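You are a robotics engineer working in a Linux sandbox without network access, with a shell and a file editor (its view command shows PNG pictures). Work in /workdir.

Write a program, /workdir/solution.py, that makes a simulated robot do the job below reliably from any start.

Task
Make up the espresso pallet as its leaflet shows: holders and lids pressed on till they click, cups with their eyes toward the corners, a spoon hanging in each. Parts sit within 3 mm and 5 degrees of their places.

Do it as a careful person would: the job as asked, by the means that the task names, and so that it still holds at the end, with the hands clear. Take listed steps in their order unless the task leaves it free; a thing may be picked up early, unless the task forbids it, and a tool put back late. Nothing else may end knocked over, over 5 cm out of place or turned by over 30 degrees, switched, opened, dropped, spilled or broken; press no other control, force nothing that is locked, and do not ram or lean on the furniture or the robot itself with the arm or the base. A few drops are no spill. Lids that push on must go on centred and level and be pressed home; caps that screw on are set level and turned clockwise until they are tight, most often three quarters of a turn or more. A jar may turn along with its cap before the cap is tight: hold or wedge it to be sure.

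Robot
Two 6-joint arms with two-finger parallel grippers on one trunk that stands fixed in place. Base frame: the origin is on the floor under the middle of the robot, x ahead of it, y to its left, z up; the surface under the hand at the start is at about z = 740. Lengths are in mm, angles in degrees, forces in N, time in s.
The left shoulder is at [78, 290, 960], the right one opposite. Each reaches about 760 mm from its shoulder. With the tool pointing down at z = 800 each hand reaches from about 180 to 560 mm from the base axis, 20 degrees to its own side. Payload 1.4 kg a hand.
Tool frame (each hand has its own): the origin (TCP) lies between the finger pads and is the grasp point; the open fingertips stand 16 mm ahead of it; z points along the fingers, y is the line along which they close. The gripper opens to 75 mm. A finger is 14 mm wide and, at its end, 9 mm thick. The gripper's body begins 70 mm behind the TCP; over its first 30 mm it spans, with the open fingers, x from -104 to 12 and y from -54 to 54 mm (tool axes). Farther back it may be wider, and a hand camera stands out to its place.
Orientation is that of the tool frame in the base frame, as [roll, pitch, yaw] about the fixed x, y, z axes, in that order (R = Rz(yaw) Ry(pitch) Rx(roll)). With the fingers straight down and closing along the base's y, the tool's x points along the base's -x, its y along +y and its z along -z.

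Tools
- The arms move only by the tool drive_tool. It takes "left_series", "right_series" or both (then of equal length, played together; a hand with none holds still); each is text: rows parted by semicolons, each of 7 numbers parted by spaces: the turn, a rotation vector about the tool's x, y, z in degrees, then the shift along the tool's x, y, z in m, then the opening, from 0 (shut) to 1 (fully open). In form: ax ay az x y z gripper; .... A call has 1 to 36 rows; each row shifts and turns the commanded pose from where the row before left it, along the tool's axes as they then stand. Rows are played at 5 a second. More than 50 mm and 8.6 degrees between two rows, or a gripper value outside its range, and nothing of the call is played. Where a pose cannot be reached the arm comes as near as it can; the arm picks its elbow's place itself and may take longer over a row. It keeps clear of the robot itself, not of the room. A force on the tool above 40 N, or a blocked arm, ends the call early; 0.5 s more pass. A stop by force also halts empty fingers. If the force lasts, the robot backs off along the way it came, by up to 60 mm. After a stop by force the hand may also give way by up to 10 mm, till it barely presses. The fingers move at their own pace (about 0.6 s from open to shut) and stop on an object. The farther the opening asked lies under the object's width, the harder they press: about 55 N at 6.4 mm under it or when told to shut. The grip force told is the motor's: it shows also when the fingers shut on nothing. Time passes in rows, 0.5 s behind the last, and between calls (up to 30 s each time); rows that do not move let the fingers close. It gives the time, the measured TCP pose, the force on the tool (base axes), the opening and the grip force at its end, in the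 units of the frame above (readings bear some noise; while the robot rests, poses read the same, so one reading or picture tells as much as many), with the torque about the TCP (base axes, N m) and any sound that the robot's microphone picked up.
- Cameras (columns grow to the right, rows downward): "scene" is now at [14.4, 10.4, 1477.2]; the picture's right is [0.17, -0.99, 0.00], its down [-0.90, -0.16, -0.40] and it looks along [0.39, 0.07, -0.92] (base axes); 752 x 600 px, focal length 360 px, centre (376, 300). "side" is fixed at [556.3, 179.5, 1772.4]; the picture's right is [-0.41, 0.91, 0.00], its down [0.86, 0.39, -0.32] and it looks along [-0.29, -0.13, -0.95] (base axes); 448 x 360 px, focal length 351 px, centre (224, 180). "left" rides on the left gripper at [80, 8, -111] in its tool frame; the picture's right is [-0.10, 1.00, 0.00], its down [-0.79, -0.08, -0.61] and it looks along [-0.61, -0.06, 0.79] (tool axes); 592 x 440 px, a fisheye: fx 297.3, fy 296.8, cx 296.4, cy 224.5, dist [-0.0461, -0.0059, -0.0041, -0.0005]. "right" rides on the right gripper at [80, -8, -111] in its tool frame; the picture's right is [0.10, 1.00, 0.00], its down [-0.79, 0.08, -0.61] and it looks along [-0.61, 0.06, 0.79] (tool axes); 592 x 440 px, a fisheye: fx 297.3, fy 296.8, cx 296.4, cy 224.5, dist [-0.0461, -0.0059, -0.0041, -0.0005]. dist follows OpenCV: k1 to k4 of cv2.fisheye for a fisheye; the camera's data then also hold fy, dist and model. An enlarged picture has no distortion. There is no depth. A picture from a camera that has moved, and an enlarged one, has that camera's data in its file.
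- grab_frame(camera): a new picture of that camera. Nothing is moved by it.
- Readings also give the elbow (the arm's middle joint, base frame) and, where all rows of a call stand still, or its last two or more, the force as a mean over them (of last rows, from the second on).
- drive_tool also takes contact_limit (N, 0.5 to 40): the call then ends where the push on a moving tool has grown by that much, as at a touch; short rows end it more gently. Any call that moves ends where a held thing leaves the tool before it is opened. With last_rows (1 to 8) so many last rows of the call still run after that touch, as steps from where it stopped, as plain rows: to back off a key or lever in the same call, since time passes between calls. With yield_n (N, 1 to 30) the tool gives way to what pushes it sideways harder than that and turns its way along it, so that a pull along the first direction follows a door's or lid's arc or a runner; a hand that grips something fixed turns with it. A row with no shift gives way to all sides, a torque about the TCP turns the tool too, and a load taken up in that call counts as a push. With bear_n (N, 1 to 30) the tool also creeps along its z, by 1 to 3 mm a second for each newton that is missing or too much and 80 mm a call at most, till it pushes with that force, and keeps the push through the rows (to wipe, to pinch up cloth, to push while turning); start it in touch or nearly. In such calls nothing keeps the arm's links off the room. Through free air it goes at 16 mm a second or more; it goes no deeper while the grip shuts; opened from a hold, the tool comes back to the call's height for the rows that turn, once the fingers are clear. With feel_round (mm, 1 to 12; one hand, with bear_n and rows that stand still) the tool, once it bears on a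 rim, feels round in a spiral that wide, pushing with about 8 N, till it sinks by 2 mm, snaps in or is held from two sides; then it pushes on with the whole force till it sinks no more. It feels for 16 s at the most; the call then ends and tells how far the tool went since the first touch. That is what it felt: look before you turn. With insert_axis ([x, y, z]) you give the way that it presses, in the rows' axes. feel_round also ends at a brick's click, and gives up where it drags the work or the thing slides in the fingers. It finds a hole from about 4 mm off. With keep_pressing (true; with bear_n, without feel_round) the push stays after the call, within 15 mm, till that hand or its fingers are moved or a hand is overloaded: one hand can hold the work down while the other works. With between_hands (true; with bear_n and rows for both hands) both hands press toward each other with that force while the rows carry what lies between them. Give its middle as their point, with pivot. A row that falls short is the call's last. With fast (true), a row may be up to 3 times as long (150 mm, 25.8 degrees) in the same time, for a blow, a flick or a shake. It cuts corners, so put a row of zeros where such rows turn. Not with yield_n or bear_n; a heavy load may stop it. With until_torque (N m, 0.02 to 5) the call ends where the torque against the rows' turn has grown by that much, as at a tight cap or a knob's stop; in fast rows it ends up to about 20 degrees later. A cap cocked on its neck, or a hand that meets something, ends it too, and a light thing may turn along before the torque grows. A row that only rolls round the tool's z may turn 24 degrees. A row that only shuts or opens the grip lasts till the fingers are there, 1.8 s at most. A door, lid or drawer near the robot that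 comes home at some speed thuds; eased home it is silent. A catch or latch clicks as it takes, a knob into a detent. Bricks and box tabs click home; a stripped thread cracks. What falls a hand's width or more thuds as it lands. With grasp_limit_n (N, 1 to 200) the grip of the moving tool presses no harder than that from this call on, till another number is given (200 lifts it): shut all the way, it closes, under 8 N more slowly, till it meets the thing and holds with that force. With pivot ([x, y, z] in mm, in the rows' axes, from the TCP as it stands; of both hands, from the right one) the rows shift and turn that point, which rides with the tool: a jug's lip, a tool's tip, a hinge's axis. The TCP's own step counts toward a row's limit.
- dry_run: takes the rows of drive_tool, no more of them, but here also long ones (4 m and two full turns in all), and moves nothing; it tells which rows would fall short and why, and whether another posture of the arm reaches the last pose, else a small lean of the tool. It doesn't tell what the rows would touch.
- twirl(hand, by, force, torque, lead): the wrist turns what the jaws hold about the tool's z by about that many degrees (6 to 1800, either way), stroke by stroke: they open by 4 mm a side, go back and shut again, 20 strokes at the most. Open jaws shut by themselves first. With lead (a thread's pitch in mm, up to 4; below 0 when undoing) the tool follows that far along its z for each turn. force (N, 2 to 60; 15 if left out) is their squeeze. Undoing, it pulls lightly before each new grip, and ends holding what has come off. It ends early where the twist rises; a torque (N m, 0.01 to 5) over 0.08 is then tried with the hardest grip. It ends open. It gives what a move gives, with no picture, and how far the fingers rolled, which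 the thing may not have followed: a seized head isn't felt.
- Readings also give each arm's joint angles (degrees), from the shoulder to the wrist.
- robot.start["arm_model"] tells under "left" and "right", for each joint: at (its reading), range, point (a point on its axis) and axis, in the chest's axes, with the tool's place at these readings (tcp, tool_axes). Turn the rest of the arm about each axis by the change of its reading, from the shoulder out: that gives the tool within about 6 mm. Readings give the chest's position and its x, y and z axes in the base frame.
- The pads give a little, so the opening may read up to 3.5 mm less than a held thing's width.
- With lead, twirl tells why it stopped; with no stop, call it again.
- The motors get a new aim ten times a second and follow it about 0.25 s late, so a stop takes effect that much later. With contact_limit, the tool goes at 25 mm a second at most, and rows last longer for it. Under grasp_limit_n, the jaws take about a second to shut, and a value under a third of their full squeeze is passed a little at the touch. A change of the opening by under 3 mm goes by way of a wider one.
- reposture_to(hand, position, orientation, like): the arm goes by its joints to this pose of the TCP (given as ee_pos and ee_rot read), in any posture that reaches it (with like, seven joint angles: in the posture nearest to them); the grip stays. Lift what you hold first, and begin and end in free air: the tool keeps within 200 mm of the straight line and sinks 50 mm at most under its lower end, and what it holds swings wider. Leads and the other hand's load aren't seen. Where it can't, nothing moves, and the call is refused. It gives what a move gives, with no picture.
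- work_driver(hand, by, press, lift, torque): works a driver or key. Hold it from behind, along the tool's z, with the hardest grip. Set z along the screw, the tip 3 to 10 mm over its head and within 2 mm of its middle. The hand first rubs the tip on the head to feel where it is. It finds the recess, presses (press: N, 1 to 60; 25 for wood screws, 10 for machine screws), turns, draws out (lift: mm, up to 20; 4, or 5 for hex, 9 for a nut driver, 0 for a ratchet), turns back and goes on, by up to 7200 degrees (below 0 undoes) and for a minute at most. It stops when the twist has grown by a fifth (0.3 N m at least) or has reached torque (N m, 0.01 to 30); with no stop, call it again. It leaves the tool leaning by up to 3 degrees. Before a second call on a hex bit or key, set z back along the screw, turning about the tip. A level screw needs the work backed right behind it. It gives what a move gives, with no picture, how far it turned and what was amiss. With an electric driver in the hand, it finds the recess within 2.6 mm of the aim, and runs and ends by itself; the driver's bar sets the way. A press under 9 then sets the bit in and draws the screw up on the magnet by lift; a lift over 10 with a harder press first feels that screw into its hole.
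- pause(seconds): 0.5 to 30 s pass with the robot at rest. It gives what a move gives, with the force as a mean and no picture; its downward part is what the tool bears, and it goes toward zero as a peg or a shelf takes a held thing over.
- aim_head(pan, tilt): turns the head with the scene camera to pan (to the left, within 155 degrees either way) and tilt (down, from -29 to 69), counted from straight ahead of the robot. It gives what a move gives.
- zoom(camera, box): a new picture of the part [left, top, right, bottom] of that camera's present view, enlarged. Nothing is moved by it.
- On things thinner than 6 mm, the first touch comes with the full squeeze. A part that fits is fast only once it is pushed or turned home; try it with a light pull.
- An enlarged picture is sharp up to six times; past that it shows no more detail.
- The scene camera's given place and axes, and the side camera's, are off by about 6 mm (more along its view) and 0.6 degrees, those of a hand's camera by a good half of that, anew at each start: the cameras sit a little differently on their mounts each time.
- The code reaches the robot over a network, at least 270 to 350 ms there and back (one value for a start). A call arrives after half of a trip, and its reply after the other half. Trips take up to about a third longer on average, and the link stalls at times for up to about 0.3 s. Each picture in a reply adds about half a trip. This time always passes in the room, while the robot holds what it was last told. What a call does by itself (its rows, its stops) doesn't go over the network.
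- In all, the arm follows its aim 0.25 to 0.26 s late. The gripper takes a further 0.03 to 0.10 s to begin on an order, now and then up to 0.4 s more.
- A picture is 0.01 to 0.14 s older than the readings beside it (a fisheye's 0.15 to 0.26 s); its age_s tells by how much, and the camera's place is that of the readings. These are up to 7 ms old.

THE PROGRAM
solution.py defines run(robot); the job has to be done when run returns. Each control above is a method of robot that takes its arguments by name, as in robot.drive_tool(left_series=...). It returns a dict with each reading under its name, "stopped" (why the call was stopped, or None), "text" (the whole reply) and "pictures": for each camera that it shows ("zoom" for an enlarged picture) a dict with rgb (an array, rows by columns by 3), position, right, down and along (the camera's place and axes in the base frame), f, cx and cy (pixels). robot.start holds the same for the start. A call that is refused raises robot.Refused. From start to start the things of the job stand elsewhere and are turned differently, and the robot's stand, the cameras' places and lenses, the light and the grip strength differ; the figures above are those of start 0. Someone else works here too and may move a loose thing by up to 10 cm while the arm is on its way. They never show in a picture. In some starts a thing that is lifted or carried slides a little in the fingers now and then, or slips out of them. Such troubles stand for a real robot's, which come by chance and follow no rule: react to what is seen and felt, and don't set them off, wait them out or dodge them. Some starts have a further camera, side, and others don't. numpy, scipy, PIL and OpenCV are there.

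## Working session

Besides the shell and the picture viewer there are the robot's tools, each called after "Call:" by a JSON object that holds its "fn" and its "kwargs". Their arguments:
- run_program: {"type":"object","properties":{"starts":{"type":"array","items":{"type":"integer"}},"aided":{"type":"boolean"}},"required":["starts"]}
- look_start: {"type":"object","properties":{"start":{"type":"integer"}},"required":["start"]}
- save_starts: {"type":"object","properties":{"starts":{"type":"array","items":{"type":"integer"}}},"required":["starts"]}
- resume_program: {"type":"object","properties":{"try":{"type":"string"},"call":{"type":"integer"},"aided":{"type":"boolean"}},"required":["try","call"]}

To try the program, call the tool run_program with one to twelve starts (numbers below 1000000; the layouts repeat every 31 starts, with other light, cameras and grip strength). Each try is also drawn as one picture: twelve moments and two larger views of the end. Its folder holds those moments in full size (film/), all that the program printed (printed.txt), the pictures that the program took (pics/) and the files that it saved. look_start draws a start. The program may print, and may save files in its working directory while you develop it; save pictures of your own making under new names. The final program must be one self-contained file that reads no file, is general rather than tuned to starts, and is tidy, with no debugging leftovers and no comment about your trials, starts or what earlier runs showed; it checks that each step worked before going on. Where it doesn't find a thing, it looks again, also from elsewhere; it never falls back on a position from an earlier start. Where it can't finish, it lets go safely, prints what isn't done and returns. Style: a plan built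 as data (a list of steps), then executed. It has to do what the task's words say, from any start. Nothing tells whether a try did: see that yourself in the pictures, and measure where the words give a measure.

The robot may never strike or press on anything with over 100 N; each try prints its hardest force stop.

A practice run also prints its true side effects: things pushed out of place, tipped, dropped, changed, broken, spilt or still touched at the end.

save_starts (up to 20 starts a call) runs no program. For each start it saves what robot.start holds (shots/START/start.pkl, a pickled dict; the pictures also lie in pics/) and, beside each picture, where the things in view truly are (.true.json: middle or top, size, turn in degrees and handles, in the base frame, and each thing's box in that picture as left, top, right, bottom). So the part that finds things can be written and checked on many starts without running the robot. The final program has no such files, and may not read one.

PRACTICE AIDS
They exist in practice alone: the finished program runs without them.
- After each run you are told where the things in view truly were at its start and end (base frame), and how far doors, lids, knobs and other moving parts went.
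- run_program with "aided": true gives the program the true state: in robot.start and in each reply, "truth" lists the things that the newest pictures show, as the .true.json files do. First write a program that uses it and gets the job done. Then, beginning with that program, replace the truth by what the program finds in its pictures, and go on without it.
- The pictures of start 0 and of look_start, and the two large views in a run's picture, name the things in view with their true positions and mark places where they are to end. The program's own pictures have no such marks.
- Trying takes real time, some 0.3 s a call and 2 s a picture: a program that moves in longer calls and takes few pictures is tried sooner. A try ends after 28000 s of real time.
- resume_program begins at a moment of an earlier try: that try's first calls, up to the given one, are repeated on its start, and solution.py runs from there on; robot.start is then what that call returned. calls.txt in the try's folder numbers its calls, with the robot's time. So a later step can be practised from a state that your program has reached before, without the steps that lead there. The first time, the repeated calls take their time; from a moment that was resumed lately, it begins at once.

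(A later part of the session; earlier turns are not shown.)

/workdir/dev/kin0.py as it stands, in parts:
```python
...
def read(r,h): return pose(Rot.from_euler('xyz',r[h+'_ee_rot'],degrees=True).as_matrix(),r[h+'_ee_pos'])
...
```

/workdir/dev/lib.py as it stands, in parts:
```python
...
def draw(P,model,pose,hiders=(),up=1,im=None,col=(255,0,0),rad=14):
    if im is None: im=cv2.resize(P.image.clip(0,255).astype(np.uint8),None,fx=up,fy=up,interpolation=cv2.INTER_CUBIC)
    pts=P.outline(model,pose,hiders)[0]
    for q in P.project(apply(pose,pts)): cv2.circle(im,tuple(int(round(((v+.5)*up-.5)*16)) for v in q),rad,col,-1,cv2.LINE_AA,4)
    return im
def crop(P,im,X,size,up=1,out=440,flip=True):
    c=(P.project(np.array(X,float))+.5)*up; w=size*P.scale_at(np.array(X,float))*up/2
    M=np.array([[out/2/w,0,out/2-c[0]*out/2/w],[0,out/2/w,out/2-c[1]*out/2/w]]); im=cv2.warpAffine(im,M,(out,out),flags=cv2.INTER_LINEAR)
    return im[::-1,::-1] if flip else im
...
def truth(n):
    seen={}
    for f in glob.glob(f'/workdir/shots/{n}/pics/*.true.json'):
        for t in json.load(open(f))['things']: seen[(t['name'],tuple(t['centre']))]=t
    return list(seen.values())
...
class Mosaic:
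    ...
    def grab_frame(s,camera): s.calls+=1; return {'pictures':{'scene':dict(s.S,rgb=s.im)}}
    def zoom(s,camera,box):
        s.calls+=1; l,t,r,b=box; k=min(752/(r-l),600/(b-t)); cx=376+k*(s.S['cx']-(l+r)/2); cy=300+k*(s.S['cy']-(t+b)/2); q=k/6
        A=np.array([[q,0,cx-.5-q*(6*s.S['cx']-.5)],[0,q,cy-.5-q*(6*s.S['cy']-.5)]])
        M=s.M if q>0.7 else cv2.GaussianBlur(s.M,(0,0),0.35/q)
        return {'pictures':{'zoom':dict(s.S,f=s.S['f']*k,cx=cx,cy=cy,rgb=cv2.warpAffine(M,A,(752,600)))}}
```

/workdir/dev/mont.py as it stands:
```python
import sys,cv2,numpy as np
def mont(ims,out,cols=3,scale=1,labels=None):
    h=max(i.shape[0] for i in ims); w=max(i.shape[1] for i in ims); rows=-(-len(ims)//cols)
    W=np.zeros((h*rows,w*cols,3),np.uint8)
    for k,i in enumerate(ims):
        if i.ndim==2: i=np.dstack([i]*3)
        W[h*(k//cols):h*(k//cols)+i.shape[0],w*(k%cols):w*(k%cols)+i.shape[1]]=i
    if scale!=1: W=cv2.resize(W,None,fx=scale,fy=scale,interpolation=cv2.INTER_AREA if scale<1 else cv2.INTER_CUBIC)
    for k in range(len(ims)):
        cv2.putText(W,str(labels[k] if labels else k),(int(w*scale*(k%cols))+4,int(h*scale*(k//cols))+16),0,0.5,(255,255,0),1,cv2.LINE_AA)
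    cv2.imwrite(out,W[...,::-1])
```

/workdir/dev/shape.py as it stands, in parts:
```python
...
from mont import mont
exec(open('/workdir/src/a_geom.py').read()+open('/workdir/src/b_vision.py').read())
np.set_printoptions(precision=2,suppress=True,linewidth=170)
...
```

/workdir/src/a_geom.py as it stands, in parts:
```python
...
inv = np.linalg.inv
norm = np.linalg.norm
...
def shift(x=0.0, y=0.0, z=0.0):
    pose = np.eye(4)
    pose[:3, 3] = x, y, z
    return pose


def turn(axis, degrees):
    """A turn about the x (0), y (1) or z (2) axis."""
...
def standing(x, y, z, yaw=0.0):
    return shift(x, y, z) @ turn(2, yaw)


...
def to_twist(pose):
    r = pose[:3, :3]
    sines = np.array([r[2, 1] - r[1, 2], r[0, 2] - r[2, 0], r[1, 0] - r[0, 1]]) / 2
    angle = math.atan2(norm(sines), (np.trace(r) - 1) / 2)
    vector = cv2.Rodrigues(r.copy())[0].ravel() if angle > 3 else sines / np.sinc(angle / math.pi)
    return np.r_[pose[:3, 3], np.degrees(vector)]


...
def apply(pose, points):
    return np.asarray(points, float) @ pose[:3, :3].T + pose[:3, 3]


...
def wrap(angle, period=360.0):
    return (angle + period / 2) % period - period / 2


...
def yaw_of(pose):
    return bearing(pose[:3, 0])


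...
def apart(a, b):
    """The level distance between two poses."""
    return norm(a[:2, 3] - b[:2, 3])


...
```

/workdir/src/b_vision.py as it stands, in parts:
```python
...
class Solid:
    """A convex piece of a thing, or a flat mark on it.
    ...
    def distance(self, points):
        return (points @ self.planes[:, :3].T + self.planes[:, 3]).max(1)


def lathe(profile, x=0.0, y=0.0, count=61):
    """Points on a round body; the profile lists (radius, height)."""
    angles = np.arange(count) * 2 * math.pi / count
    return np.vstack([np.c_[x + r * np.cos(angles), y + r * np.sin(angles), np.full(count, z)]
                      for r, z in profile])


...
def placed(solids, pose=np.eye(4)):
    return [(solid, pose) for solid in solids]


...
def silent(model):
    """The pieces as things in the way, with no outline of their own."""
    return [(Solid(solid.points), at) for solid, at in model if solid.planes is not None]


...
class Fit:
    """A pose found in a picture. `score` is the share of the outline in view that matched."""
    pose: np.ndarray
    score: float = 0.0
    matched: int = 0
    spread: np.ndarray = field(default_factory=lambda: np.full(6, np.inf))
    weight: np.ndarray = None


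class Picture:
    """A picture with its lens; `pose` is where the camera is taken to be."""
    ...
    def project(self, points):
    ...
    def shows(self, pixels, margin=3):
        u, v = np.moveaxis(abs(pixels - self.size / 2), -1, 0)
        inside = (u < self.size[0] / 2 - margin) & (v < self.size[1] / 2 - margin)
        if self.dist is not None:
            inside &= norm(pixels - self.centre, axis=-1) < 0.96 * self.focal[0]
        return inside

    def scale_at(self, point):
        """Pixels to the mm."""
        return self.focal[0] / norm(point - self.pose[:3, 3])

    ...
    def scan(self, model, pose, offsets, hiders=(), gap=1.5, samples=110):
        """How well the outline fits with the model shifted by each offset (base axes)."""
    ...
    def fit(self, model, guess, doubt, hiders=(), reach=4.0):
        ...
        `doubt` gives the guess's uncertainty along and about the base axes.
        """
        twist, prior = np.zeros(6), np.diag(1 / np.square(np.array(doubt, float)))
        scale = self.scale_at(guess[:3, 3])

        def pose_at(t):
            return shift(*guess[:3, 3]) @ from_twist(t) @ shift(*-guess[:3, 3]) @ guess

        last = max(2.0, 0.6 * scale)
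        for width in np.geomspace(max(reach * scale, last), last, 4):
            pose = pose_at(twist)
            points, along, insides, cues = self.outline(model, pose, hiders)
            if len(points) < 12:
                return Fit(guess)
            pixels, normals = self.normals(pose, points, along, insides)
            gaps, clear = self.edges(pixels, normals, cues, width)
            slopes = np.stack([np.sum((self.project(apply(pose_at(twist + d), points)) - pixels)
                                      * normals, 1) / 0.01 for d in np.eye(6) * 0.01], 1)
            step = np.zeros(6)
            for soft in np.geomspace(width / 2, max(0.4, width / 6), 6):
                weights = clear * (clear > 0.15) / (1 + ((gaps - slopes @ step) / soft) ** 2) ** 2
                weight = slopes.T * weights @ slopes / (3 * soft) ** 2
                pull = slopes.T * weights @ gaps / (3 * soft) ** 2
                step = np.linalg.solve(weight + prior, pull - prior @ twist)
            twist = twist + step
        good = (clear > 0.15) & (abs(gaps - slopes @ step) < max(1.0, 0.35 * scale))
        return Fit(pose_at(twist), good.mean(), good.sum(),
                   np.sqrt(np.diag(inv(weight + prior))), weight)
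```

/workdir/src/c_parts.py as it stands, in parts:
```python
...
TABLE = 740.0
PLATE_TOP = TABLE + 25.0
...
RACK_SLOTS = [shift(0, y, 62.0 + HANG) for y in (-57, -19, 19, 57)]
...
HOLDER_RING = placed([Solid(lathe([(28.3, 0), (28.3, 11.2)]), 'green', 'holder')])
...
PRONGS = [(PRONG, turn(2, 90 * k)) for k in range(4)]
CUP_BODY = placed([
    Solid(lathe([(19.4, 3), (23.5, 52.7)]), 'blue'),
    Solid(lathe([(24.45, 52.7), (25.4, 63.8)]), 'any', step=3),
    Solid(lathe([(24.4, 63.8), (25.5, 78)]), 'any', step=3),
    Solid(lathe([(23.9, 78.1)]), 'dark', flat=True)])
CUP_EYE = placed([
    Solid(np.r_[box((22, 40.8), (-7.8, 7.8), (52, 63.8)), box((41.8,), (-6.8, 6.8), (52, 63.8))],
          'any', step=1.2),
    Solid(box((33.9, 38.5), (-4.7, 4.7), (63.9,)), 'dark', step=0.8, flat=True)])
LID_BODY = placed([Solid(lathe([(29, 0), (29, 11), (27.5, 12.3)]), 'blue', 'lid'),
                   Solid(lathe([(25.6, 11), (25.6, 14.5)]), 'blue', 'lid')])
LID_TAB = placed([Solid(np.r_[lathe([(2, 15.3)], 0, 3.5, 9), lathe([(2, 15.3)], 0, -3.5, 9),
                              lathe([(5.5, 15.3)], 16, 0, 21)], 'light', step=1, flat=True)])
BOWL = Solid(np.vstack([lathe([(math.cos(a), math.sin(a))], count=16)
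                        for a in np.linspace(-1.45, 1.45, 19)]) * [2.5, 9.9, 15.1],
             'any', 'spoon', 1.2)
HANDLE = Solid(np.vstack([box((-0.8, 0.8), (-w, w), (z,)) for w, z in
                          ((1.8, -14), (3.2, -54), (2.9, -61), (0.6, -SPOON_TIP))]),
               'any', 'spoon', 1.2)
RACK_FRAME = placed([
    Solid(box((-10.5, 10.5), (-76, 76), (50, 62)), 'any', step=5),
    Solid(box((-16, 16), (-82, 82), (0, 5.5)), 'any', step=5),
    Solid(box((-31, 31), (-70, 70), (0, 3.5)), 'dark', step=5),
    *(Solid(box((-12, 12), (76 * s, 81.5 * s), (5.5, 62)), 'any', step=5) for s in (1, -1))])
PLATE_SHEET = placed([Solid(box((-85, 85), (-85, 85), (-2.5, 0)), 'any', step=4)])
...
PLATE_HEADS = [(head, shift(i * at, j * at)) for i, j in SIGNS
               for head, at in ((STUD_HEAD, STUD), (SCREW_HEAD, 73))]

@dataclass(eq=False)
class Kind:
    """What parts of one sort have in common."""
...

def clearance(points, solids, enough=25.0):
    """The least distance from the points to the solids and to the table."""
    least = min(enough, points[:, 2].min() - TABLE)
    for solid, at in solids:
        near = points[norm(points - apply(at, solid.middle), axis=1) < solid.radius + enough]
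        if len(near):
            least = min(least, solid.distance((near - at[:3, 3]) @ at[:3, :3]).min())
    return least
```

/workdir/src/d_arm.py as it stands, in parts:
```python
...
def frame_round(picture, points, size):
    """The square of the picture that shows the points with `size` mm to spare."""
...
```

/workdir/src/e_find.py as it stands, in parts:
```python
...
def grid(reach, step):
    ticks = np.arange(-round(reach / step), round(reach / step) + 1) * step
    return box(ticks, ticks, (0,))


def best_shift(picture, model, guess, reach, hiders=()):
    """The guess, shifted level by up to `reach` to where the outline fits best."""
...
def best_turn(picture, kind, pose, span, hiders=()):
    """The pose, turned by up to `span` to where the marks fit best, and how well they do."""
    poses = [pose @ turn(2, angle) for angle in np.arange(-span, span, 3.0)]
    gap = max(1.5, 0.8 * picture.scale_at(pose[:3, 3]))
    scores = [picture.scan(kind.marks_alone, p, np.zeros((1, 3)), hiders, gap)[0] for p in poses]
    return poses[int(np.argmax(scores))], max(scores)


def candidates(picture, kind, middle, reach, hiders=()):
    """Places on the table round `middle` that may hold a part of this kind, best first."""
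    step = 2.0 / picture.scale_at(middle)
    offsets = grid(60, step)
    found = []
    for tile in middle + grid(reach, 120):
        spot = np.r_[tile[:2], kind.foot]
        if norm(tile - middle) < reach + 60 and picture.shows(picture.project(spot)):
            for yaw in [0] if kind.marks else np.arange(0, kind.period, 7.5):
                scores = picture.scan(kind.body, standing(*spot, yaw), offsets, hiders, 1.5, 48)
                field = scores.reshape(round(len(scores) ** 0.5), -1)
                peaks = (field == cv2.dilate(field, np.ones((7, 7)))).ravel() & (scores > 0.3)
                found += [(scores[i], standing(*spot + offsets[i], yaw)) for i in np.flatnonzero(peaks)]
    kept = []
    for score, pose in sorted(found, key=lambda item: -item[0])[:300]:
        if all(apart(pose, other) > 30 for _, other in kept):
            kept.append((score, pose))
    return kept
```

```bash
cd /workdir; python3 - <<'EOF'
p='/workdir/src/c_parts.py'; s=open(p).read()
i=s.index("@dataclass(eq=False)\nclass Kind"); j=s.index("def clearance")
new='''LEAFLET_SHEET = [(Solid(box((0, 2), (-210, 210), (0, 297)), 'any', step=10), turn(1, 30))]
LEAFLET_STAND = placed([Solid(np.r_[box((-5, 170), (-215, 215), (0,)), box((145, 170), (-215, 215), (262,))])])
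BOARD = placed([Solid(box((-80, 150), (-450, 450), (790, 860)))])       # it carries the arms


@dataclass(eq=False)
class Kind:
    """What parts of one sort have in common."""
    name: str
    body: list                      # the pieces that show where it is
    marks: list                     # the pieces that show how it is turned
    bulk: list                      # plain shapes round it, to keep clear of
    period: float                   # the turn after which it looks the same
    middle: float                   # the height of its middle
    radius: float                   # of a ball round that middle
    count: int = 4
    foot: float = TABLE             # the height of its frame when it stands on the table
    width: float = 0.0              # across the grip
    tips: float = 0.0               # how far down the fingertips go to grip it

    def __post_init__(self):
        self.model = self.body + self.marks
        self.marks_alone = silent(self.body) + self.marks
        self.skin = np.vstack([apply(at, solid.points[::1 + len(solid.points) // 70])
                               for solid, at in self.bulk])


HOLDER = Kind('holder', HOLDER_RING, PRONGS, placed([Solid(lathe([(28.5, 0), (28.5, 25)], count=20))]),
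              period=90, middle=10, radius=33, width=56.6, tips=2.5)
CUP = Kind('cup', CUP_BODY, CUP_EYE,
           placed([Solid(lathe([(19.5, 0), (25.6, 60), (25.6, 78)], count=20)), CUP_EYE[0][0]]),
           period=360, middle=45, radius=50, width=51, tips=56)
LID = Kind('lid', LID_BODY, LID_TAB, placed([Solid(lathe([(29, 0), (29, 12), (25.6, 15.5)], count=20))]),
           period=360, middle=8, radius=31, width=58, tips=2.5)
SPOON = Kind('spoon', placed([BOWL, HANDLE]), [], placed([BOWL, HANDLE]),
             period=180, middle=-26, radius=43, width=19.8, tips=-7)
RACK = Kind('rack', RACK_FRAME, [], RACK_FRAME, period=180, middle=45, radius=95, count=1)
PLATE = Kind('plate', PLATE_SHEET + PLATE_HEADS, [],
             placed([Solid(box((-85, 85), (-85, 85), (-25, 0)))]) + PLATE_HEADS[::2],
             period=90, middle=0, radius=120, count=1, foot=PLATE_TOP)
LEAFLET = Kind('leaflet', LEAFLET_SHEET, [], LEAFLET_STAND, period=360, middle=130, radius=300, count=1)


class Part:
    """A thing on the bench. It moves with its `base`, a part or an arm, if it has one."""

    def __init__(self, kind, pose, base=None):
        self.kind, self.done = kind, False
        self.rest(pose, base)

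    def rest(self, pose, base):
        self.base = base
        self.offset = pose if base is None else inv(base.pose) @ pose

    @property
    def pose(self):
        return self.offset if self.base is None else self.base.pose @ self.offset

    @pose.setter
    def pose(self, pose):
        self.rest(pose, self.base)

    @property
    def middle(self):
        return apply(self.pose, [0, 0, self.kind.middle])


def moved(model, pose):
    return [(solid, pose @ at) for solid, at in model]


def bulk_of(parts):
    return [piece for part in parts for piece in moved(part.kind.bulk, part.pose)]


'''
s=s[:i]+new+s[j:]
open(p,'w').write(s)

p='/workdir/src/e_find.py'; s=open(p).read()
i=s.index("def candidates")
s=s[:i]+'''def candidates(picture, kind, middle, reach, hiders=()):
    """Places on the table round `middle` that may hold a part of this kind, best first."""
    model = {PLATE: PLATE_SHEET, RACK: RACK_FRAME + [(BOWL, at) for at in RACK_SLOTS]}.get(kind, kind.body)
    step = max(3.0, kind.radius / 28)
    gap = max(1.5, 0.7 * step * picture.scale_at(middle))
    offsets = grid(15 * step, step)
    yaws = np.arange(-min(kind.period / 2, 90), min(kind.period / 2, 90), 6.0)
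    found = []
    for tile in middle + grid(reach, 30 * step):
        spot = np.r_[tile[:2], kind.foot]
        if norm(tile - middle) < reach + 15 * step and picture.shows(picture.project(spot)):
            for yaw in [0] if kind.marks else yaws:
                scores = picture.scan(model, standing(*spot, yaw), offsets, hiders, gap, 60)
                field = scores.reshape(31, 31)
                peaks = (field == cv2.dilate(field, np.ones((7, 7)))).ravel() & (scores > 0.25)
                found += [(scores[i], standing(*spot + offsets[i], yaw)) for i in np.flatnonzero(peaks)]
    kept = []
    for score, pose in sorted(found, key=lambda item: -item[0])[:300]:
        if all(apart(pose, other) > kind.radius / 2 for _, other in kept):
            kept.append((score, pose))
    return kept


def fit_standing(picture, kind, guess, reach, hiders=(), height=0.01, span=0.0):
    """Fits a part that stands level, up to `reach` from the guess and turned by up to `span`."""
    pose = best_shift(picture, kind.body, guess, reach, hiders)
    fit = picture.fit(kind.body, pose, (4, 4, height, 0.01, 0.01, 0.01 if kind.marks else 4), hiders,
                      max(2.5, kind.radius / 25))
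    if kind.marks and fit.matched:
        pose, fit.turned = best_turn(picture, kind, fit.pose, max(span, 6), hiders)
        marked = picture.fit(kind.model, pose, (1, 1, min(1, height), 0.01, 0.01, 3), hiders, 1.5)
        fit.pose = marked.pose
    return fit


class Head:
    """The scene camera."""

    def __init__(self, robot):
        self.robot = robot
        self.lens = Picture(robot.start['pictures']['scene'])
        self.error = np.eye(4)

    def look(self, points=None, size=0.0):
        if points is None:
            data = self.robot.grab_frame(camera='scene')['pictures']['scene']
        else:
            data = self.robot.zoom(camera='scene',
                                   box=frame_round(self.lens, points, size))['pictures']['zoom']
        picture = Picture(data)
        picture.pose = self.lens.pose = self.error @ picture.pose
        return picture
'''
open(p,'w').write(s)
p='/workdir/src/b_vision.py'; s=open(p).read()
s=s.replace("    weight: np.ndarray = None\n","    turned: float = 0.0             # how well the marks that show its turn matched\n").replace("""Fit(pose_at(twist), good.mean(), good.sum(),
                   np.sqrt(np.diag(inv(weight + prior))), weight)""","Fit(pose_at(twist), good.mean(), good.sum(), np.sqrt(np.diag(inv(weight + prior))))")
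open(p,'w').write(s)
EOF
cat > dev/sv1.py <<'EOF'
exec(open('/workdir/dev/lib.py').read())
ims=[]
for n in range(12):
    F=Mosaic(n); H=Head(F); P=H.look(); tr=truth(n)
    mid=np.array([420,60,740.]); out=f'{n}'; parts=[]
    for kind,nm in ((HOLDER,'holder'),(LID,'lid'),(CUP,'espresso cup'),(PLATE,'plate'),(RACK,'spoon'),(LEAFLET,'spoon')):
        t0=time.process_time(); reach=420
        if kind in (PLATE,RACK,LEAFLET):
            xy=np.array([p.middle for p in parts[:12]]); mid=(xy.min(0)+xy.max(0))/2; reach=norm(xy-mid,axis=1).max()+(100 if kind is LEAFLET else 0)
            if kind is PLATE: Z=H.look(xy,120)
        c=candidates(Z if kind in (PLATE,RACK) else P,kind,mid,reach,BOARD+(bulk_of(parts) if 0 else [])); T=np.array([t['centre'][:2] for t in tr if nm in t['name']]); Y=[t['yaw'] for t in tr if nm in t['name']]
        if kind is RACK: T=T.mean(0)[None]
        o=''; fs=[]
        for s,p in c[:kind.count+2]:
            Q=P if kind is LEAFLET else H.look(apply(p,[0,0,kind.middle]),kind.radius+15)
            f=fit_standing(Q,kind,p,8,BOARD,span=min(180,kind.period/2)); d=norm(T-f.pose[:2,3],axis=1); k=d.argmin(); fs.append(f)
            o+=f" {s:.2f}/{f.score:.2f}"+(f"[{f.turned:.2f} {wrap(yaw_of(f.pose)-Y[k],kind.period):.0f}]" if d[k]<25 else '')
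        parts+=[Part(kind,f.pose) for f in sorted(fs,key=lambda f:-f.score)[:kind.count]]
        out+=f'\n   {kind.name} {time.process_time()-t0:.1f}s'+o
    print(out)
    im=None
    for p in parts: im=draw(P,p.kind.model,p.pose,up=1.5,im=im,rad=8)
    ims.append(im[90:600,200:900])
mont(ims,'/workdir/pics/m.png',3,0.8)
EOF
python3 dev/sv1.py
```

```text
0
   holder 2.6s 0.92/0.50[0.53 -0] 0.92/0.57[0.39 1] 0.92/0.55[0.46 0] 0.68/0.64[0.33 0] 0.59/0.16 0.56/0.25
   lid 3.3s 0.92/0.55[0.44 1] 0.92/0.54[0.48 -3] 0.92/0.51 0.92/0.52[0.32 -4] 0.63/0.22 0.60/0.25
   cup 6.3s 0.80/0.51[0.58 1] 0.76/0.25 0.76/0.27 0.73/0.63[0.69 1] 0.66/0.53[0.67 1] 0.63/0.26
   plate 4.4s 0.72/0.79 0.72/0.79 0.69/0.70
   rack 27.7s 0.62/0.07 0.60/0.07 0.60/0.06
   leaflet 3.0s 0.76/0.51 0.54/0.72 0.54/0.72
1
   holder 2.4s 0.92/0.49[0.43 -2] 0.92/0.49[0.38 -1] 0.92/0.49[0.47 0] 0.91/0.55[0.44 -0] 0.63/0.19 0.62/0.20
   lid 3.5s 0.93/0.63[0.59 -1] 0.93/0.59[0.48 2] 0.92/0.52[0.54 -1] 0.92/0.51 0.58/0.19 0.57/0.20
   cup 6.4s 0.80/0.59[0.77 -2] 0.77/0.52[0.71 -1] 0.76/0.60[0.64 -2] 0.73/0.60[0.82 -0] 0.65/0.29 0.61/0.26
   plate 6.6s 0.72/0.60[0.00 -0] 0.67/0.27 0.66/0.10
   rack 24.7s 0.53/0.22 0.50/0.57[0.00 0] 0.47/0.13
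   leaflet 2.7s 0.77/0.54 0.74/0.79 0.64/0.64
2
   holder 2.1s 0.92/0.91[0.54 -0] 0.92/0.93[0.55 -1] 0.92/0.83[0.50 -0] 0.91/0.88[0.50 -1] 0.70/0.25 0.57/0.17
   lid 3.1s 0.93/0.50[0.43 8] 0.92/0.51[0.37 -10] 0.92/0.43 0.91/0.49[0.51 3] 0.67/0.30 0.64/0.21
   cup 4.7s 0.84/0.52[0.48 3] 0.84/0.53[0.44 -2] 0.75/0.57[0.47 -3] 0.75/0.52[0.58 -1] 0.62/0.32 0.61/0.24
   plate 5.8s 0.69/0.33[0.00 -2] 0.64/0.34 0.53/0.31
   rack 35.6s 0.54/0.47[0.00 -1] 0.52/0.07 0.49/0.15
   leaflet 2.8s 0.77/0.80 0.70/0.64 0.66/0.49
3
   holder 3.7s 0.92/0.92[0.57 -0] 0.92/0.92[0.57 -1] 0.92/0.90[0.44 -0] 0.92/0.94[0.47 0] 0.61/0.20 0.60/0.23
   lid 5.0s 0.92/0.52[0.56 -3] 0.92/0.52 0.92/0.53[0.55 -2] 0.92/0.60[0.32 6] 0.63/0.27 0.60/0.24
   cup 6.1s 0.82/0.60[0.46 2] 0.80/0.62[0.68 1] 0.80/0.60[0.65 -1] 0.80/0.59[0.62 -2] 0.66/0.28 0.63/0.24
   plate 6.2s 0.72/0.70[0.00 0] 0.68/0.31 0.51/0.26
   rack 26.2s 0.52/0.20 0.50/0.43[0.00 -0] 0.39/0.19
   leaflet 2.9s 0.65/0.56 0.61/0.75 0.60/0.66
4
   holder 2.1s 0.92/0.43[0.40 -1] 0.92/0.46[0.46 -1] 0.92/0.50[0.36 2] 0.91/0.44[0.37 -0] 0.68/0.19 0.60/0.18
   lid 3.0s 0.92/0.97[0.50 -4] 0.92/0.97 0.92/1.00[0.32 -5] 0.86/0.68[0.67 2] 0.62/0.21 0.60/0.21
   cup 4.3s 0.79/0.71[0.77 -1] 0.76/0.83[0.57 -2] 0.74/0.72[0.70 -0] 0.69/0.68[0.67 -0] 0.68/0.28 0.67/0.31
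   plate 5.1s 0.70/0.43[0.00 -0] 0.66/0.29 0.52/0.20
   rack 27.3s 0.74/0.38 0.74/0.42 0.60/0.51[0.00 -0]
   leaflet 2.8s 0.81/1.00 0.67/0.70 0.52/0.76
5
   holder 2.1s 0.92/0.88[0.51 0] 0.92/0.94[0.46 0] 0.92/0.92[0.44 1] 0.92/0.90[0.45 1] 0.59/0.20 0.47/0.14
   lid 3.1s 0.93/0.60[0.71 -0] 0.92/0.63[0.53 4] 0.92/0.54[0.60 3] 0.92/0.53 0.60/0.21 0.59/0.18
   cup 4.3s 0.78/0.54[0.61 -2] 0.76/0.57[0.57 3] 0.75/0.33 0.75/0.56[0.60 2] 0.72/0.24 0.71/0.56[0.52 -2]
   plate 4.6s 0.78/0.75[0.00 0] 0.68/0.64 0.53/0.33
   rack 24.4s 0.46/0.16 0.45/0.18 0.42/0.07
   leaflet 2.6s 0.74/0.65 0.37/0.43 0.37/0.34
6
   holder 2.0s 0.92/0.58[0.54 1] 0.92/0.63[0.52 -1] 0.92/0.69[0.50 -1] 0.92/0.77[0.52 0] 0.59/0.24 0.56/0.14
   lid 2.9s 0.93/0.60[0.60 0] 0.92/0.60[0.51 0] 0.92/0.57[0.56 -1] 0.92/0.56 0.62/0.23 0.62/0.25
   cup 4.0s 0.82/0.59[0.72 -1] 0.80/0.57[0.56 3] 0.79/0.56[0.53 2] 0.72/0.56[0.76 -1] 0.66/0.27 0.63/0.22
   plate 4.2s 0.76/0.62[0.00 1] 0.73/0.33 0.73/0.33
   rack 23.0s 0.52/0.33[0.00 4] 0.51/0.21 0.51/0.29
   leaflet 2.5s 0.79/0.56 0.64/0.54 0.54/0.60
7
   holder 2.0s 0.92/0.93[0.56 1] 0.92/0.92[0.48 0] 0.92/0.91[0.38 0] 0.92/0.93[0.45 0] 0.61/0.20 0.58/0.16
   lid 2.9s 0.92/0.63[0.51 3] 0.92/0.69 0.92/0.46[0.35 10] 0.92/0.57[0.57 2] 0.65/0.27 0.64/0.23
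   cup 4.0s 0.81/0.62[0.63 -2] 0.81/0.65[0.19 0] 0.80/0.61[0.38 -2] 0.74/0.55[0.69 -1] 0.70/0.31 0.67/0.32
   plate 4.3s 0.67/0.54[0.00 -0] 0.64/0.28 0.54/0.33
   rack 22.7s 0.47/0.40[0.00 -3] 0.44/0.29 0.42/0.18
   leaflet 2.6s 0.71/0.59 0.61/0.46 0.60/0.73
8
   holder 2.0s 0.92/0.88[0.51 1] 0.92/0.84[0.51 1] 0.92/0.94[0.53 1] 0.91/0.93[0.47 2] 0.63/0.24 0.58/0.23
   lid 2.9s 0.93/0.63[0.51 7] 0.93/0.57 0.92/0.39[0.54 2] 0.92/0.48[0.47 -1] 0.65/0.20 0.62/0.27
   cup 4.0s 0.80/0.44[0.74 1] 0.79/0.49[0.37 3] 0.78/0.55[0.33 -1] 0.76/0.50[0.67 2] 0.66/0.13 0.65/0.26
   plate 5.2s 0.69/0.51[0.00 1] 0.64/0.27 0.52/0.30
   rack 24.8s 0.72/0.27 0.71/0.26 0.66/0.24
   leaflet 2.8s 0.70/0.67 0.66/0.29 0.61/0.52
9
   holder 2.1s 0.92/0.38[0.43 -0] 0.92/0.47[0.41 -1] 0.92/0.45[0.39 1] 0.92/0.45[0.34 0] 0.60/0.20 0.57/0.20
   lid 3.1s 0.93/0.70[0.61 -1] 0.92/0.71 0.92/0.61[0.46 2] 0.92/0.64[0.50 2] 0.61/0.21 0.59/0.21
   cup 4.6s 0.82/0.60[0.67 2] 0.82/0.57[0.45 1] 0.79/0.63[0.61 -1] 0.77/0.60[0.66 -1] 0.69/0.30 0.62/0.24
   plate 6.1s 0.71/0.59[0.00 -0] 0.62/0.27 0.52/0.34
   rack 28.6s 0.61/0.37[0.00 1] 0.51/0.23 0.47/0.15
   leaflet 4.2s 0.81/0.75 0.76/0.61 0.63/0.72
10
   holder 2.8s 0.92/0.49[0.40 -2] 0.92/0.47[0.39 0] 0.92/0.49[0.39 -1] 0.91/0.47[0.34 -1] 0.63/0.24 0.63/0.31
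   lid 3.2s 0.93/0.69[0.64 -2] 0.92/0.69[0.50 -2] 0.92/0.73[0.28 -4] 0.92/1.00 0.64/0.15 0.63/0.25
   cup 4.5s 0.83/0.63[0.63 1] 0.80/0.55[0.60 1] 0.78/0.59[0.58 0] 0.78/0.58[0.62 -1] 0.69/0.29 0.62/0.24
   plate 6.2s 0.76/0.51[0.00 -1] 0.68/0.26 0.64/0.10
   rack 36.5s 0.53/0.58[0.00 -1] 0.47/0.09 0.47/0.26
   leaflet 3.0s 0.79/0.71 0.58/0.34 0.56/0.48
11
   holder 2.3s 0.92/0.41[0.40 1] 0.92/0.47[0.37 -0] 0.92/0.43[0.40 -1] 0.92/0.48[0.38 0] 0.63/0.23 0.61/0.31
   lid 3.3s 0.93/0.83[0.52 -3] 0.92/0.95[0.44 3] 0.92/0.99[0.49 3] 0.92/0.99 0.63/0.20 0.62/0.28
   cup 4.6s 0.85/0.86[0.73 0] 0.79/0.81[0.63 0] 0.79/0.87[0.57 1] 0.73/0.77[0.80 -1] 0.65/0.32 0.59/0.21
   plate 5.4s 0.79/0.41[0.00 -0] 0.60/0.31 0.52/0.24
   rack 42.1s 0.73/0.38 0.68/0.42 0.55/0.53[0.00 0]
   leaflet 3.1s 0.78/0.99 0.61/0.65 0.51/0.75
```

```bash
cd /workdir; cat > dev/sv2.py <<'EOF'
exec(open('/workdir/dev/lib.py').read())
ims=[]
M=RACK_FRAME+[(s,at) for at in RACK_SLOTS for s in (BOWL,HANDLE)]
for n in (0,2,5,6,7,8):
    F=Mosaic(n); H=Head(F); P=H.look(); tr=truth(n)
    sp=[t for t in tr if 'spoon' in t['name']]; g=standing(*np.mean([t['centre'][:2] for t in sp],0),740,sp[0]['yaw'])
    Q=H.look(apply(g,[0,0,45]),110)
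    p=best_shift(Q,M,g,24); f=Q.fit(M,p,(4,4,15,.01,.01,2),(),4); print(n,f.score,to_twist(inv(g)@f.pose))
    ims.append(draw(Q,M,f.pose,rad=20)[130:480,100:660]); ims.append(Q.image.clip(0,255).astype(np.uint8)[130:480,100:660])
mont(ims,'/workdir/pics/m.png',4,0.85)
EOF
python3 dev/sv2.py
```

```text
0 0.7105263157894737 [ 1.75 -1.35  0.42  0.   -0.   -0.64]
2 0.7540650406504065 [-7.12  3.89 11.71 -0.   -0.   -1.36]
5 0.7072072072072072 [-2.89  0.61  4.94  0.    0.    0.13]
6 0.7337526205450734 [-9.48  1.38  2.64  0.   -0.    0.62]
7 0.6651376146788991 [ 4.58 11.31  7.26  0.   -0.   -0.66]
8 0.5701943844492441 [-0.34 -0.84 10.31 -0.    0.    0.85]
```

View /workdir/pics/m.png

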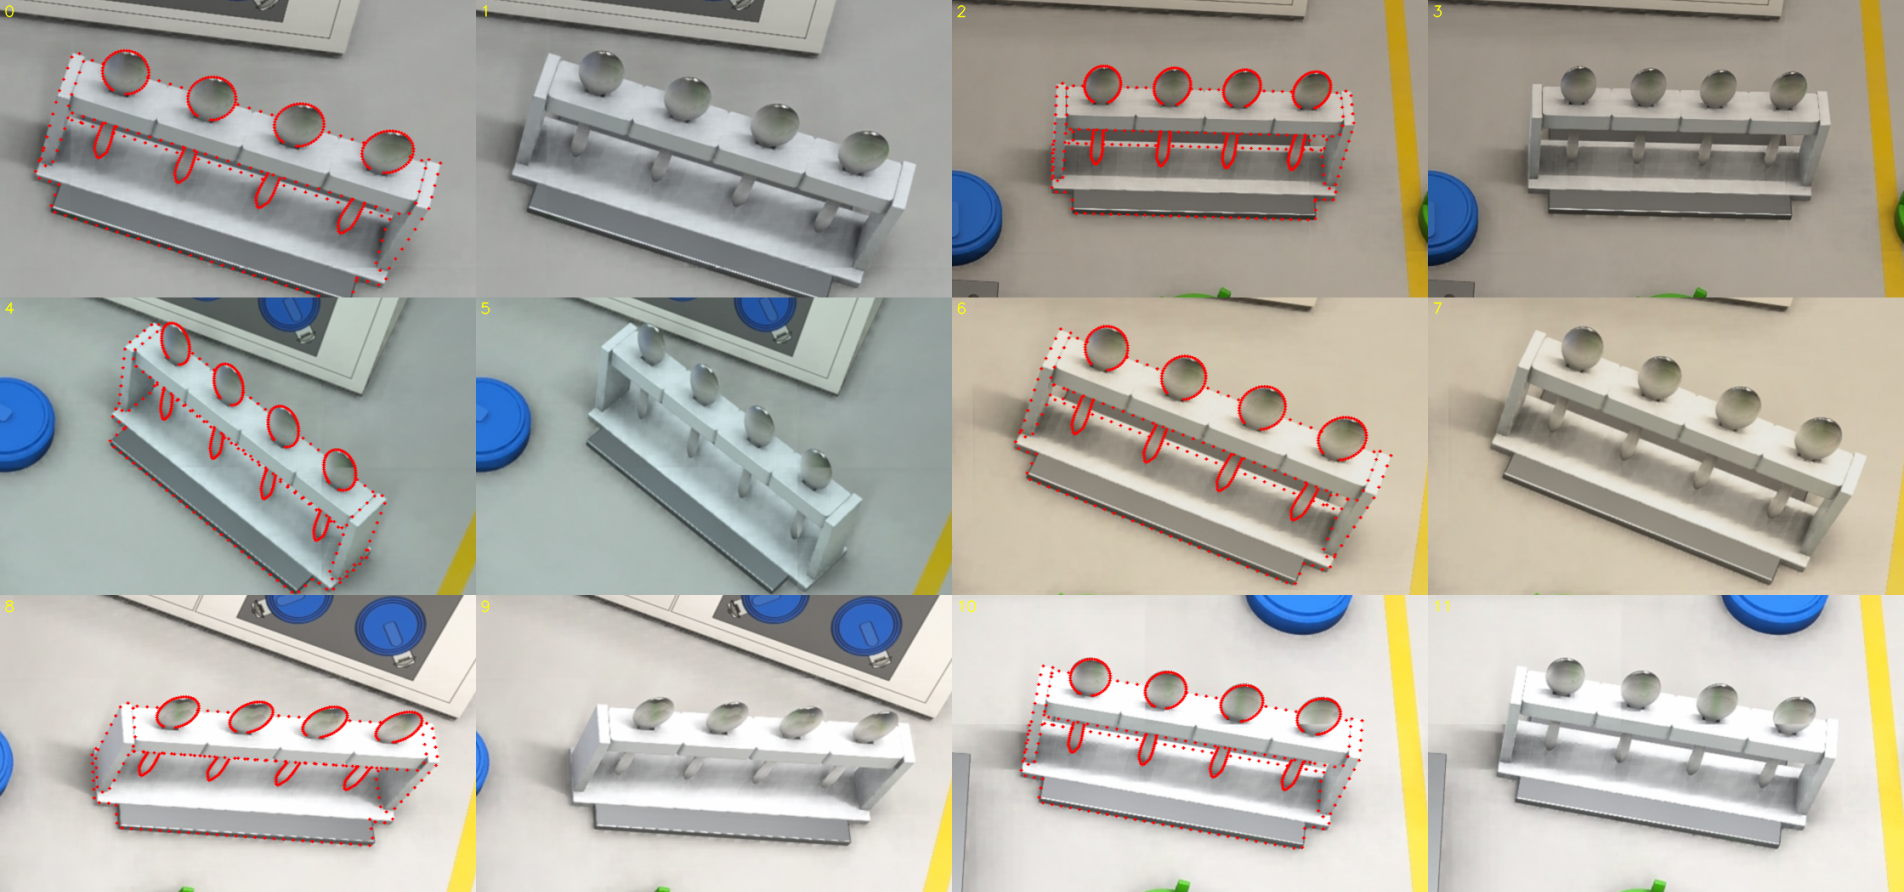

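```bash
cd /workdir; python3 - <<'EOF'
p='/workdir/src/c_parts.py'; s=open(p).read()
i=s.index("def clearance")
s=s[:i]+'''def gaps(points, solids, enough=30.0):
    """How far each point is from the nearest of the solids, up to `enough`."""
    least = np.full(len(points), enough)
    for solid, at in solids:
        near = norm(points - apply(at, solid.middle), axis=1) < solid.radius + enough
        if near.any():
            least[near] = np.minimum(least[near], solid.distance((points[near] - at[:3, 3]) @ at[:3, :3]))
    return least


'''
s=s.replace("    tips: float = 0.0               # how far down the fingertips go to grip it\n","    tips: float = 0.0               # how far down the fingertips go to grip it\n    rough: list = None              # the pieces to search the bench for, if not the body\n")
s=s.replace("RACK = Kind('rack', RACK_FRAME, [], RACK_FRAME, period=180, middle=45, radius=95, count=1)","""RACK = Kind('rack', RACK_FRAME, [], RACK_FRAME, period=180, middle=45, radius=95, count=1,
            rough=[(Solid(BOWL.points, 'dark', step=4), at) for at in RACK_SLOTS] + RACK_FRAME[:3])""")
s=s.replace("count=1, foot=PLATE_TOP)","count=1, foot=PLATE_TOP, rough=PLATE_SHEET)")
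open(p,'w').write(s)

p='/workdir/src/e_find.py'; s=open(p).read()
i=s.index("def candidates"); j=s.index("def fit_standing")
s=s[:i]+'''def candidates(picture, kind, spots, step):
    """Those of the spots, `step` apart, where a part of this kind may stand; best first."""
    spots = spots[picture.shows(picture.project(spots))]
    tiles = np.unique(spots // 200, axis=0, return_inverse=True)[1].ravel()
    half = min(kind.period / 2, 90)
    found = []
    for tile in range(tiles.max(initial=-1) + 1):
        here = spots[tiles == tile]
        middle = here.mean(0)
        gap = max(1.5, 0.7 * step * picture.scale_at(middle))
        for yaw in [0] if kind.marks else np.arange(-half, half, 6.0):
            scores = picture.scan(kind.rough or kind.body, standing(*middle, yaw), here - middle,
                                  gap=gap, samples=44)
            found += [(scores[i], standing(*here[i], yaw)) for i in np.argsort(-scores)[:120]
                      if scores[i] > 0.3]
    kept = []
    for _, pose in sorted(found, key=lambda item: -item[0]):
        if len(kept) < 12 and all(apart(pose, other) > 35 for other in kept):
            kept.append(pose)
    return kept


'''+s[j:]
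open(p,'w').write(s)
EOF
cat > dev/sv1.py <<'EOF'
exec(open('/workdir/dev/lib.py').read())
ims=[]
for n in map(int,sys.argv[1:]):
    F=Mosaic(n); H=Head(F); P=H.look(); tr=truth(n)
    out=f'{n}'; parts=[]
    for kind,nm in ((PLATE,'plate'),(LEAFLET,'spoon'),(HOLDER,'holder'),(CUP,'espresso cup'),(LID,'lid'),(RACK,'spoon')):
        t0=time.process_time(); step=max(3.5,kind.radius/24)
        spots=grid(900,step)+[0,0,kind.foot]
        spots=spots[(spots[:,0]>150)&(np.hypot(spots[:,0]-60,abs(spots[:,1])-300)<(900 if kind is LEAFLET else 740))]
        if parts: spots=spots[norm(spots[:,:2]-parts[0].pose[:2,3],axis=1)<(400 if kind is RACK else 480)]
        else: spots=spots[norm(spots[:,:2],axis=1)<620]
        spots=spots[gaps(spots+[0,0,5],bulk_of(parts))>15]
        Z=H.look(spots[::50],0) if kind is RACK else P
        c=candidates(Z,kind,spots,step); T=np.array([t['centre'][:2] for t in tr if nm in t['name']]); Y=[t['yaw'] for t in tr if nm in t['name']]
        if kind is RACK: T=T.mean(0)[None]
        o=f' ({time.process_time()-t0:.1f})'; fs=[]
        for p in c[:kind.count+2]:
            Q=H.look(apply(p,[0,0,kind.middle]),kind.radius+15)
            f=fit_standing(Q,kind,p,8,BOARD+bulk_of(parts),height=15 if kind is PLATE else 4,span=min(180,kind.period/2)); d=norm(T-f.pose[:2,3],axis=1); k=d.argmin(); fs.append(f)
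            o+=f" {f.score:.2f}/{f.matched}"+(f"[z{f.pose[2,3]-kind.foot:.0f} {wrap(yaw_of(f.pose)-Y[k],kind.period):.0f}]" if d[k]<25 else '')
        parts+=[Part(kind,f.pose) for f in sorted(fs,key=lambda f:-f.score*f.matched)[:kind.count]]
        if kind is PLATE: H.error=shift(z=765-parts[0].pose[2,3]); parts[0].pose=H.error@parts[0].pose; P.pose=H.error@P.pose
        out+=f'\n   {kind.name} {time.process_time()-t0:.1f}s'+o
    print(out)
EOF
python3 dev/sv1.py 0 1 2 3 4 5 > /tmp/a & python3 dev/sv1.py 6 7 8 9 10 11 > /tmp/b; wait; cat /tmp/a /tmp/b
```

```text
0
   plate 3.3s (3.0) 0.10/29 0.22/64 0.17/48
   leaflet 2.3s (1.9) 0.71/101 0.32/33 0.33/33
   holder 1.8s (0.5) 0.81/73[z-3 -0] 0.91/81[z-3 -1] 0.94/82[z-3 -0] 0.75/52[z-2 -1] 0.09/8 0.12/11
   cup 5.0s (0.6) 0.52/101[z-1 1] 0.62/124[z-1 2] 0.56/108[z-0 1] 0.36/69 0.26/51 0.31/62
   lid 3.9s (0.6) 0.43/39[z1 -0] 0.53/47[z1 1] 1.00/18 0.49/45[z1 3] 0.00/0 0.14/13
   rack 7.9s (7.6) 0.39/69[z2 -1] 0.27/47 0.22/40
1
   plate 2.7s (2.4) 0.72/208[z-4 -0] 0.12/35 0.17/48
   leaflet 2.7s (2.2) 0.36/37 0.64/66 0.34/35
   holder 2.3s (0.7) 0.93/83[z-5 -0] 0.92/81[z-4 -1] 0.68/60[z-2 -1] 0.71/60[z-1 -1] 0.12/10 0.18/16
   cup 6.0s (0.6) 0.69/116[z-0 -2] 0.25/49 0.27/52 0.36/63 0.34/60 0.25/49
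   lid 3.3s (0.7) 0.00/0[z0 -116] 0.00/0 0.06/4 0.15/13 0.18/16 0.11/10
   rack 9.8s (9.5) 0.52/93[z1 0] 0.14/31 0.26/46
2
   plate 2.4s (2.1) 0.64/183[z8 -1] 0.13/37 0.33/93
   leaflet 2.8s (2.1) 0.74/76 0.41/59 0.76/78
   holder 2.4s (0.6) 0.92/82[z-3 -1] 0.92/81[z-3 -1] 0.94/82[z-2 -0] 0.93/80[z-2 -0] 0.15/13 0.15/13
   cup 8.3s (1.3) 0.64/110[z-0 -1] 0.70/99[z-0 -1] 0.22/44 0.28/56 0.38/75 0.28/54
   lid 7.5s (1.1) 0.00/0[z0 -120] 0.69/62 0.12/11 0.04/2[z0 -138] 0.21/20 0.17/15
   rack 15.0s (14.5) 0.49/92[z2 -1] 0.23/43 0.21/45
3
   plate 5.3s (4.7) 0.68/199[z2 0] 0.28/80 0.38/111
   leaflet 4.4s (3.7) 0.70/99 0.55/53 0.40/41
   holder 2.6s (0.8) 0.93/83[z-4 -1] 0.92/83[z-4 -0] 0.94/83[z-2 0] 0.90/78[z-3 -0] 0.09/8 0.14/12
   cup 5.2s (0.9) 0.60/116[z-1 -1] 0.61/120[z1 1] 0.58/115[z-0 2] 0.59/115[z0 -1] 0.32/64 0.37/72
   lid 4.3s (0.6) 0.49/43[z0 6] 0.57/51 0.68/67[z0 9] 0.62/56[z-0 6] 0.00/0 0.18/16
   rack 19.6s (19.2) 0.45/82[z1 -0] 0.28/51[z0 -0] 0.25/35
4
   plate 3.2s (2.8) 0.66/190[z-6 -0] 0.12/33 0.17/48
   leaflet 4.4s (3.7) 0.91/129 0.40/41 0.43/44
   holder 4.2s (1.3) 0.67/60[z-2 -1] 0.62/55[z-1 -1] 0.57/50[z-1 -0] 0.52/45[z-0 -1] 0.33/28 0.18/16
   cup 11.0s (1.2) 0.64/127[z-0 -1] 0.65/128[z1 -0] 0.68/134[z-0 -3] 0.59/117[z-0 -2] 0.24/48 0.29/57
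   lid 7.9s (1.4) 0.98/87[z4 -5] 0.82/75 0.64/61[z1 -4] 0.76/59[z0 2] 0.05/3 0.14/13
   rack 19.5s (18.6) 0.47/89[z0 -0] 0.14/25 0.25/47
5
   plate 6.2s (5.6) 0.75/215[z0 0] 0.11/31 0.25/73
   leaflet 3.4s (2.9) 0.65/91 0.26/36 0.21/29
   holder 2.2s (0.7) 0.93/83[z-3 1] 0.91/82[z-3 0] 0.97/86[z-3 0] 0.94/83[z-3 1] 0.10/9 0.12/10
   cup 9.2s (1.0) 0.55/109[z0 -2] 0.58/115[z0 3] 0.56/112[z-1 2] 0.55/108[z-0 -2] 0.22/42 0.32/64
   lid 9.2s (1.2) 0.71/61[z0 -0] 0.57/53[z0 3] 0.62/61[z1 4] 0.56/49 0.11/10 0.00/0
   rack 23.3s (22.6) 0.54/95[z1 0] 0.32/47 0.09/11
6
   plate 2.7s (2.4) 0.77/221[z-2 1] 0.33/94 0.34/100
   leaflet 2.5s (2.1) 0.68/96 0.45/46 0.45/43
   holder 1.9s (0.6) 0.96/85[z-4 0] 0.90/80[z-4 1] 0.94/83[z-3 1] 0.94/83[z-4 -0] 0.42/36 0.50/43
   cup 5.1s (0.6) 0.62/123[z-1 -2] 0.57/112[z-0 2] 0.61/120[z-0 3] 0.57/113[z-0 -1] 0.24/47 0.21/41
   lid 4.1s (0.6) 0.58/58[z1 0] 0.49/46[z0 -10] 0.47/42 0.65/52[z1 0] 0.00/0 0.13/12
   rack 11.1s (10.8) 0.31/57[z0 4] 0.19/34 0.21/35
7
   plate 2.7s (2.3) 0.77/223[z6 -0] 0.11/32 0.33/96
   leaflet 2.3s (1.8) 0.67/95 0.49/47 0.42/42
   holder 2.1s (0.6) 0.92/82[z-3 0] 0.94/85[z-3 1] 0.93/82[z-4 -0] 0.91/79[z-3 0] 0.16/14 0.10/9
   cup 5.1s (0.6) 0.63/124[z-1 1] 0.64/126[z-0 -2] 0.64/127[z-1 -1] 0.54/104[z0 -1] 0.30/60 0.38/64
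   lid 3.6s (0.6) 0.53/47[z0 9] 0.66/59 0.61/58[z1 3] 0.57/51[z1 -3] 0.00/0 0.12/11
   rack 8.1s (7.8) 0.17/25 0.51/89[z1 -1] 0.35/50
8
   plate 2.5s (2.2) 0.75/217[z5 1] 0.30/88 0.18/52
   leaflet 2.9s (2.4) 0.32/46 0.46/46 0.33/34
   holder 2.6s (0.8) 0.94/83[z-1 1] 0.91/81[z-0 1] 0.93/82[z0 1] 0.93/80[z-1 2] 0.21/18 0.22/19
   cup 8.0s (0.8) 0.45/84[z-0 0] 0.53/80[z0 3] 0.30/59 0.28/56 0.36/63 0.34/62
   lid 5.2s (1.0) 0.62/61 0.00/0[z0 -9] 0.00/0[z0 -136] 0.16/15 0.21/20 0.24/24
   rack 15.0s (14.6) 0.41/77[z-0 1] 0.20/33 0.20/35
9
   plate 4.8s (4.3) 0.75/218[z-8 -0] 0.35/101 0.11/30
   leaflet 5.0s (3.8) 0.68/69 0.65/67 0.72/70
   holder 2.6s (0.8) 0.91/80[z-4 -0] 0.93/84[z-4 -0] 0.90/80[z-5 -0] 0.74/64[z-3 -0] 0.19/16 0.24/20
   cup 6.3s (0.9) 0.71/105[z-1 -1] 0.23/46 0.33/64 0.31/61 0.26/51 0.22/44
   lid 3.2s (0.5) 0.00/0 0.00/0[z0 133] 0.28/27 0.25/24 0.30/30 0.15/13
   rack 16.7s (16.2) 0.52/95[z1 0] 0.24/45 0.17/31[z0 6]
10
   plate 6.0s (5.7) 0.77/222[z-8 -1] 0.32/91 0.32/92
   leaflet 3.7s (3.0) 0.83/118 0.32/33 0.39/40
   holder 3.2s (1.1) 0.90/80[z-3 -0] 0.71/62[z-2 -2] 0.68/59[z-1 -0] 0.61/52[z-1 -1] 0.16/14 0.14/12
   cup 9.5s (1.1) 0.65/129[z0 2] 0.62/120[z-1 1] 0.61/121[z-0 1] 0.61/121[z0 -2] 0.30/58 0.37/67
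   lid 9.8s (1.6) 0.66/63[z1 0] 0.63/64[z1 -1] 0.60/54[z1 -1] 0.58/52 0.12/11 0.16/14
   rack 17.9s (17.4) 0.47/100[z1 -1] 0.26/55 0.28/60
11
   plate 6.6s (5.9) 0.81/232[z-7 -0] 0.18/52 0.19/52
   leaflet 5.6s (5.0) 0.30/42 0.59/61 0.60/61
   holder 2.8s (1.0) 0.71/63[z-2 -0] 0.57/50[z-2 -0] 0.64/56[z-1 -1] 0.65/57[z-2 -0] 0.13/11 0.19/17
   cup 6.0s (0.6) 0.60/94[z0 1] 0.75/102[z1 0] 0.27/54 0.37/57 0.33/66 0.28/55
   lid 6.1s (1.2) 0.58/53 0.00/0[z0 6] 0.22/21 0.21/20 0.18/18 0.13/12
   rack 22.8s (22.0) 0.58/104[z-0 -0] 0.23/41 0.26/46
```

```bash
cd /workdir; python3 - <<'EOF'
p='src/b_vision.py'; s=open(p).read()
s=s.replace("last = max(2.0, 0.6 * scale)","last = max(2.5, 0.9 * scale)").replace("np.geomspace(width / 2, max(0.4, width / 6), 6)","np.geomspace(width, width / 3.5, 6)").replace("(3 * soft) ** 2","(2 * soft) ** 2").replace("< max(1.0, 0.35 * scale))","< last / 2)")
open(p,'w').write(s)
EOF
cat > dev/sv2.py <<'EOF'
exec(open('/workdir/dev/lib.py').read())
ims=[]
for n in (0,6,7,9):
    F=Mosaic(n); H=Head(F); P=H.look(); tr=truth(n)
    t=[t for t in tr if 'lid' in t['name']][0]; g=standing(*t['centre'][:2],740,t['yaw'])
    Q=H.look(apply(g,[0,0,8]),45)
    p=best_shift(Q,LID.body,g,24); f=Q.fit(LID.body,p,(4,4,30,.01,.01,.01),(),3); print(n,f.score,to_twist(inv(g)@f.pose))
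    ims.append(crop(Q,draw(Q,LID.model,f.pose,up=3,rad=20),apply(f.pose,[0,0,8]),75,3,flip=False))
SH=[(Solid(box((0, 2), (-210, 210), (0, 297)), 'any', step=6), turn(1, 30))]
for n,g in {1:(708,120,2),8:(640,73,3.5),11:(690,38,4),9:(646,124,3)}.items():
    F=Mosaic(n); H=Head(F); P=H.look(); g=standing(*g[:2],740,g[2]); Q=H.look(apply(g,[[0,-210,0],[0,210,0],[150,-210,260],[150,210,260]]),30)
    p=best_shift(Q,SH,g,30); f=Q.fit(SH,p,(14,14,3,.01,8,4),(),15); print(n,f.score,to_twist(inv(g)@f.pose))
    ims.append(cv2.resize(draw(Q,SH,f.pose,rad=30)[60:540,40:712],(440,440)))
mont(ims,'/workdir/pics/m.png',4,1)
EOF
python3 dev/sv2.py
```

```text
0 1.0 [ 2.81 -6.64  7.79  0.    0.    0.  ]
6 0.6632653061224489 [ 4.89  4.18  4.12  0.    0.   -0.  ]
7 0.5978260869565217 [  1.24 -11.85   6.3    0.     0.     0.  ]
9 1.0 [-4.76  3.25  8.05 -0.    0.    0.  ]
1 0.8143459915611815 [23.9  -1.45  2.95 -0.13 -3.79  0.13]
8 0.6751054852320675 [15.15  6.21  4.53 -0.01 -0.22  0.13]
11 0.8361344537815126 [20.52 -0.14  4.4   0.18  2.54 -0.74]
9 0.9113924050632911 [-9.1   6.48  7.47  0.09  1.74 -1.  ]
```

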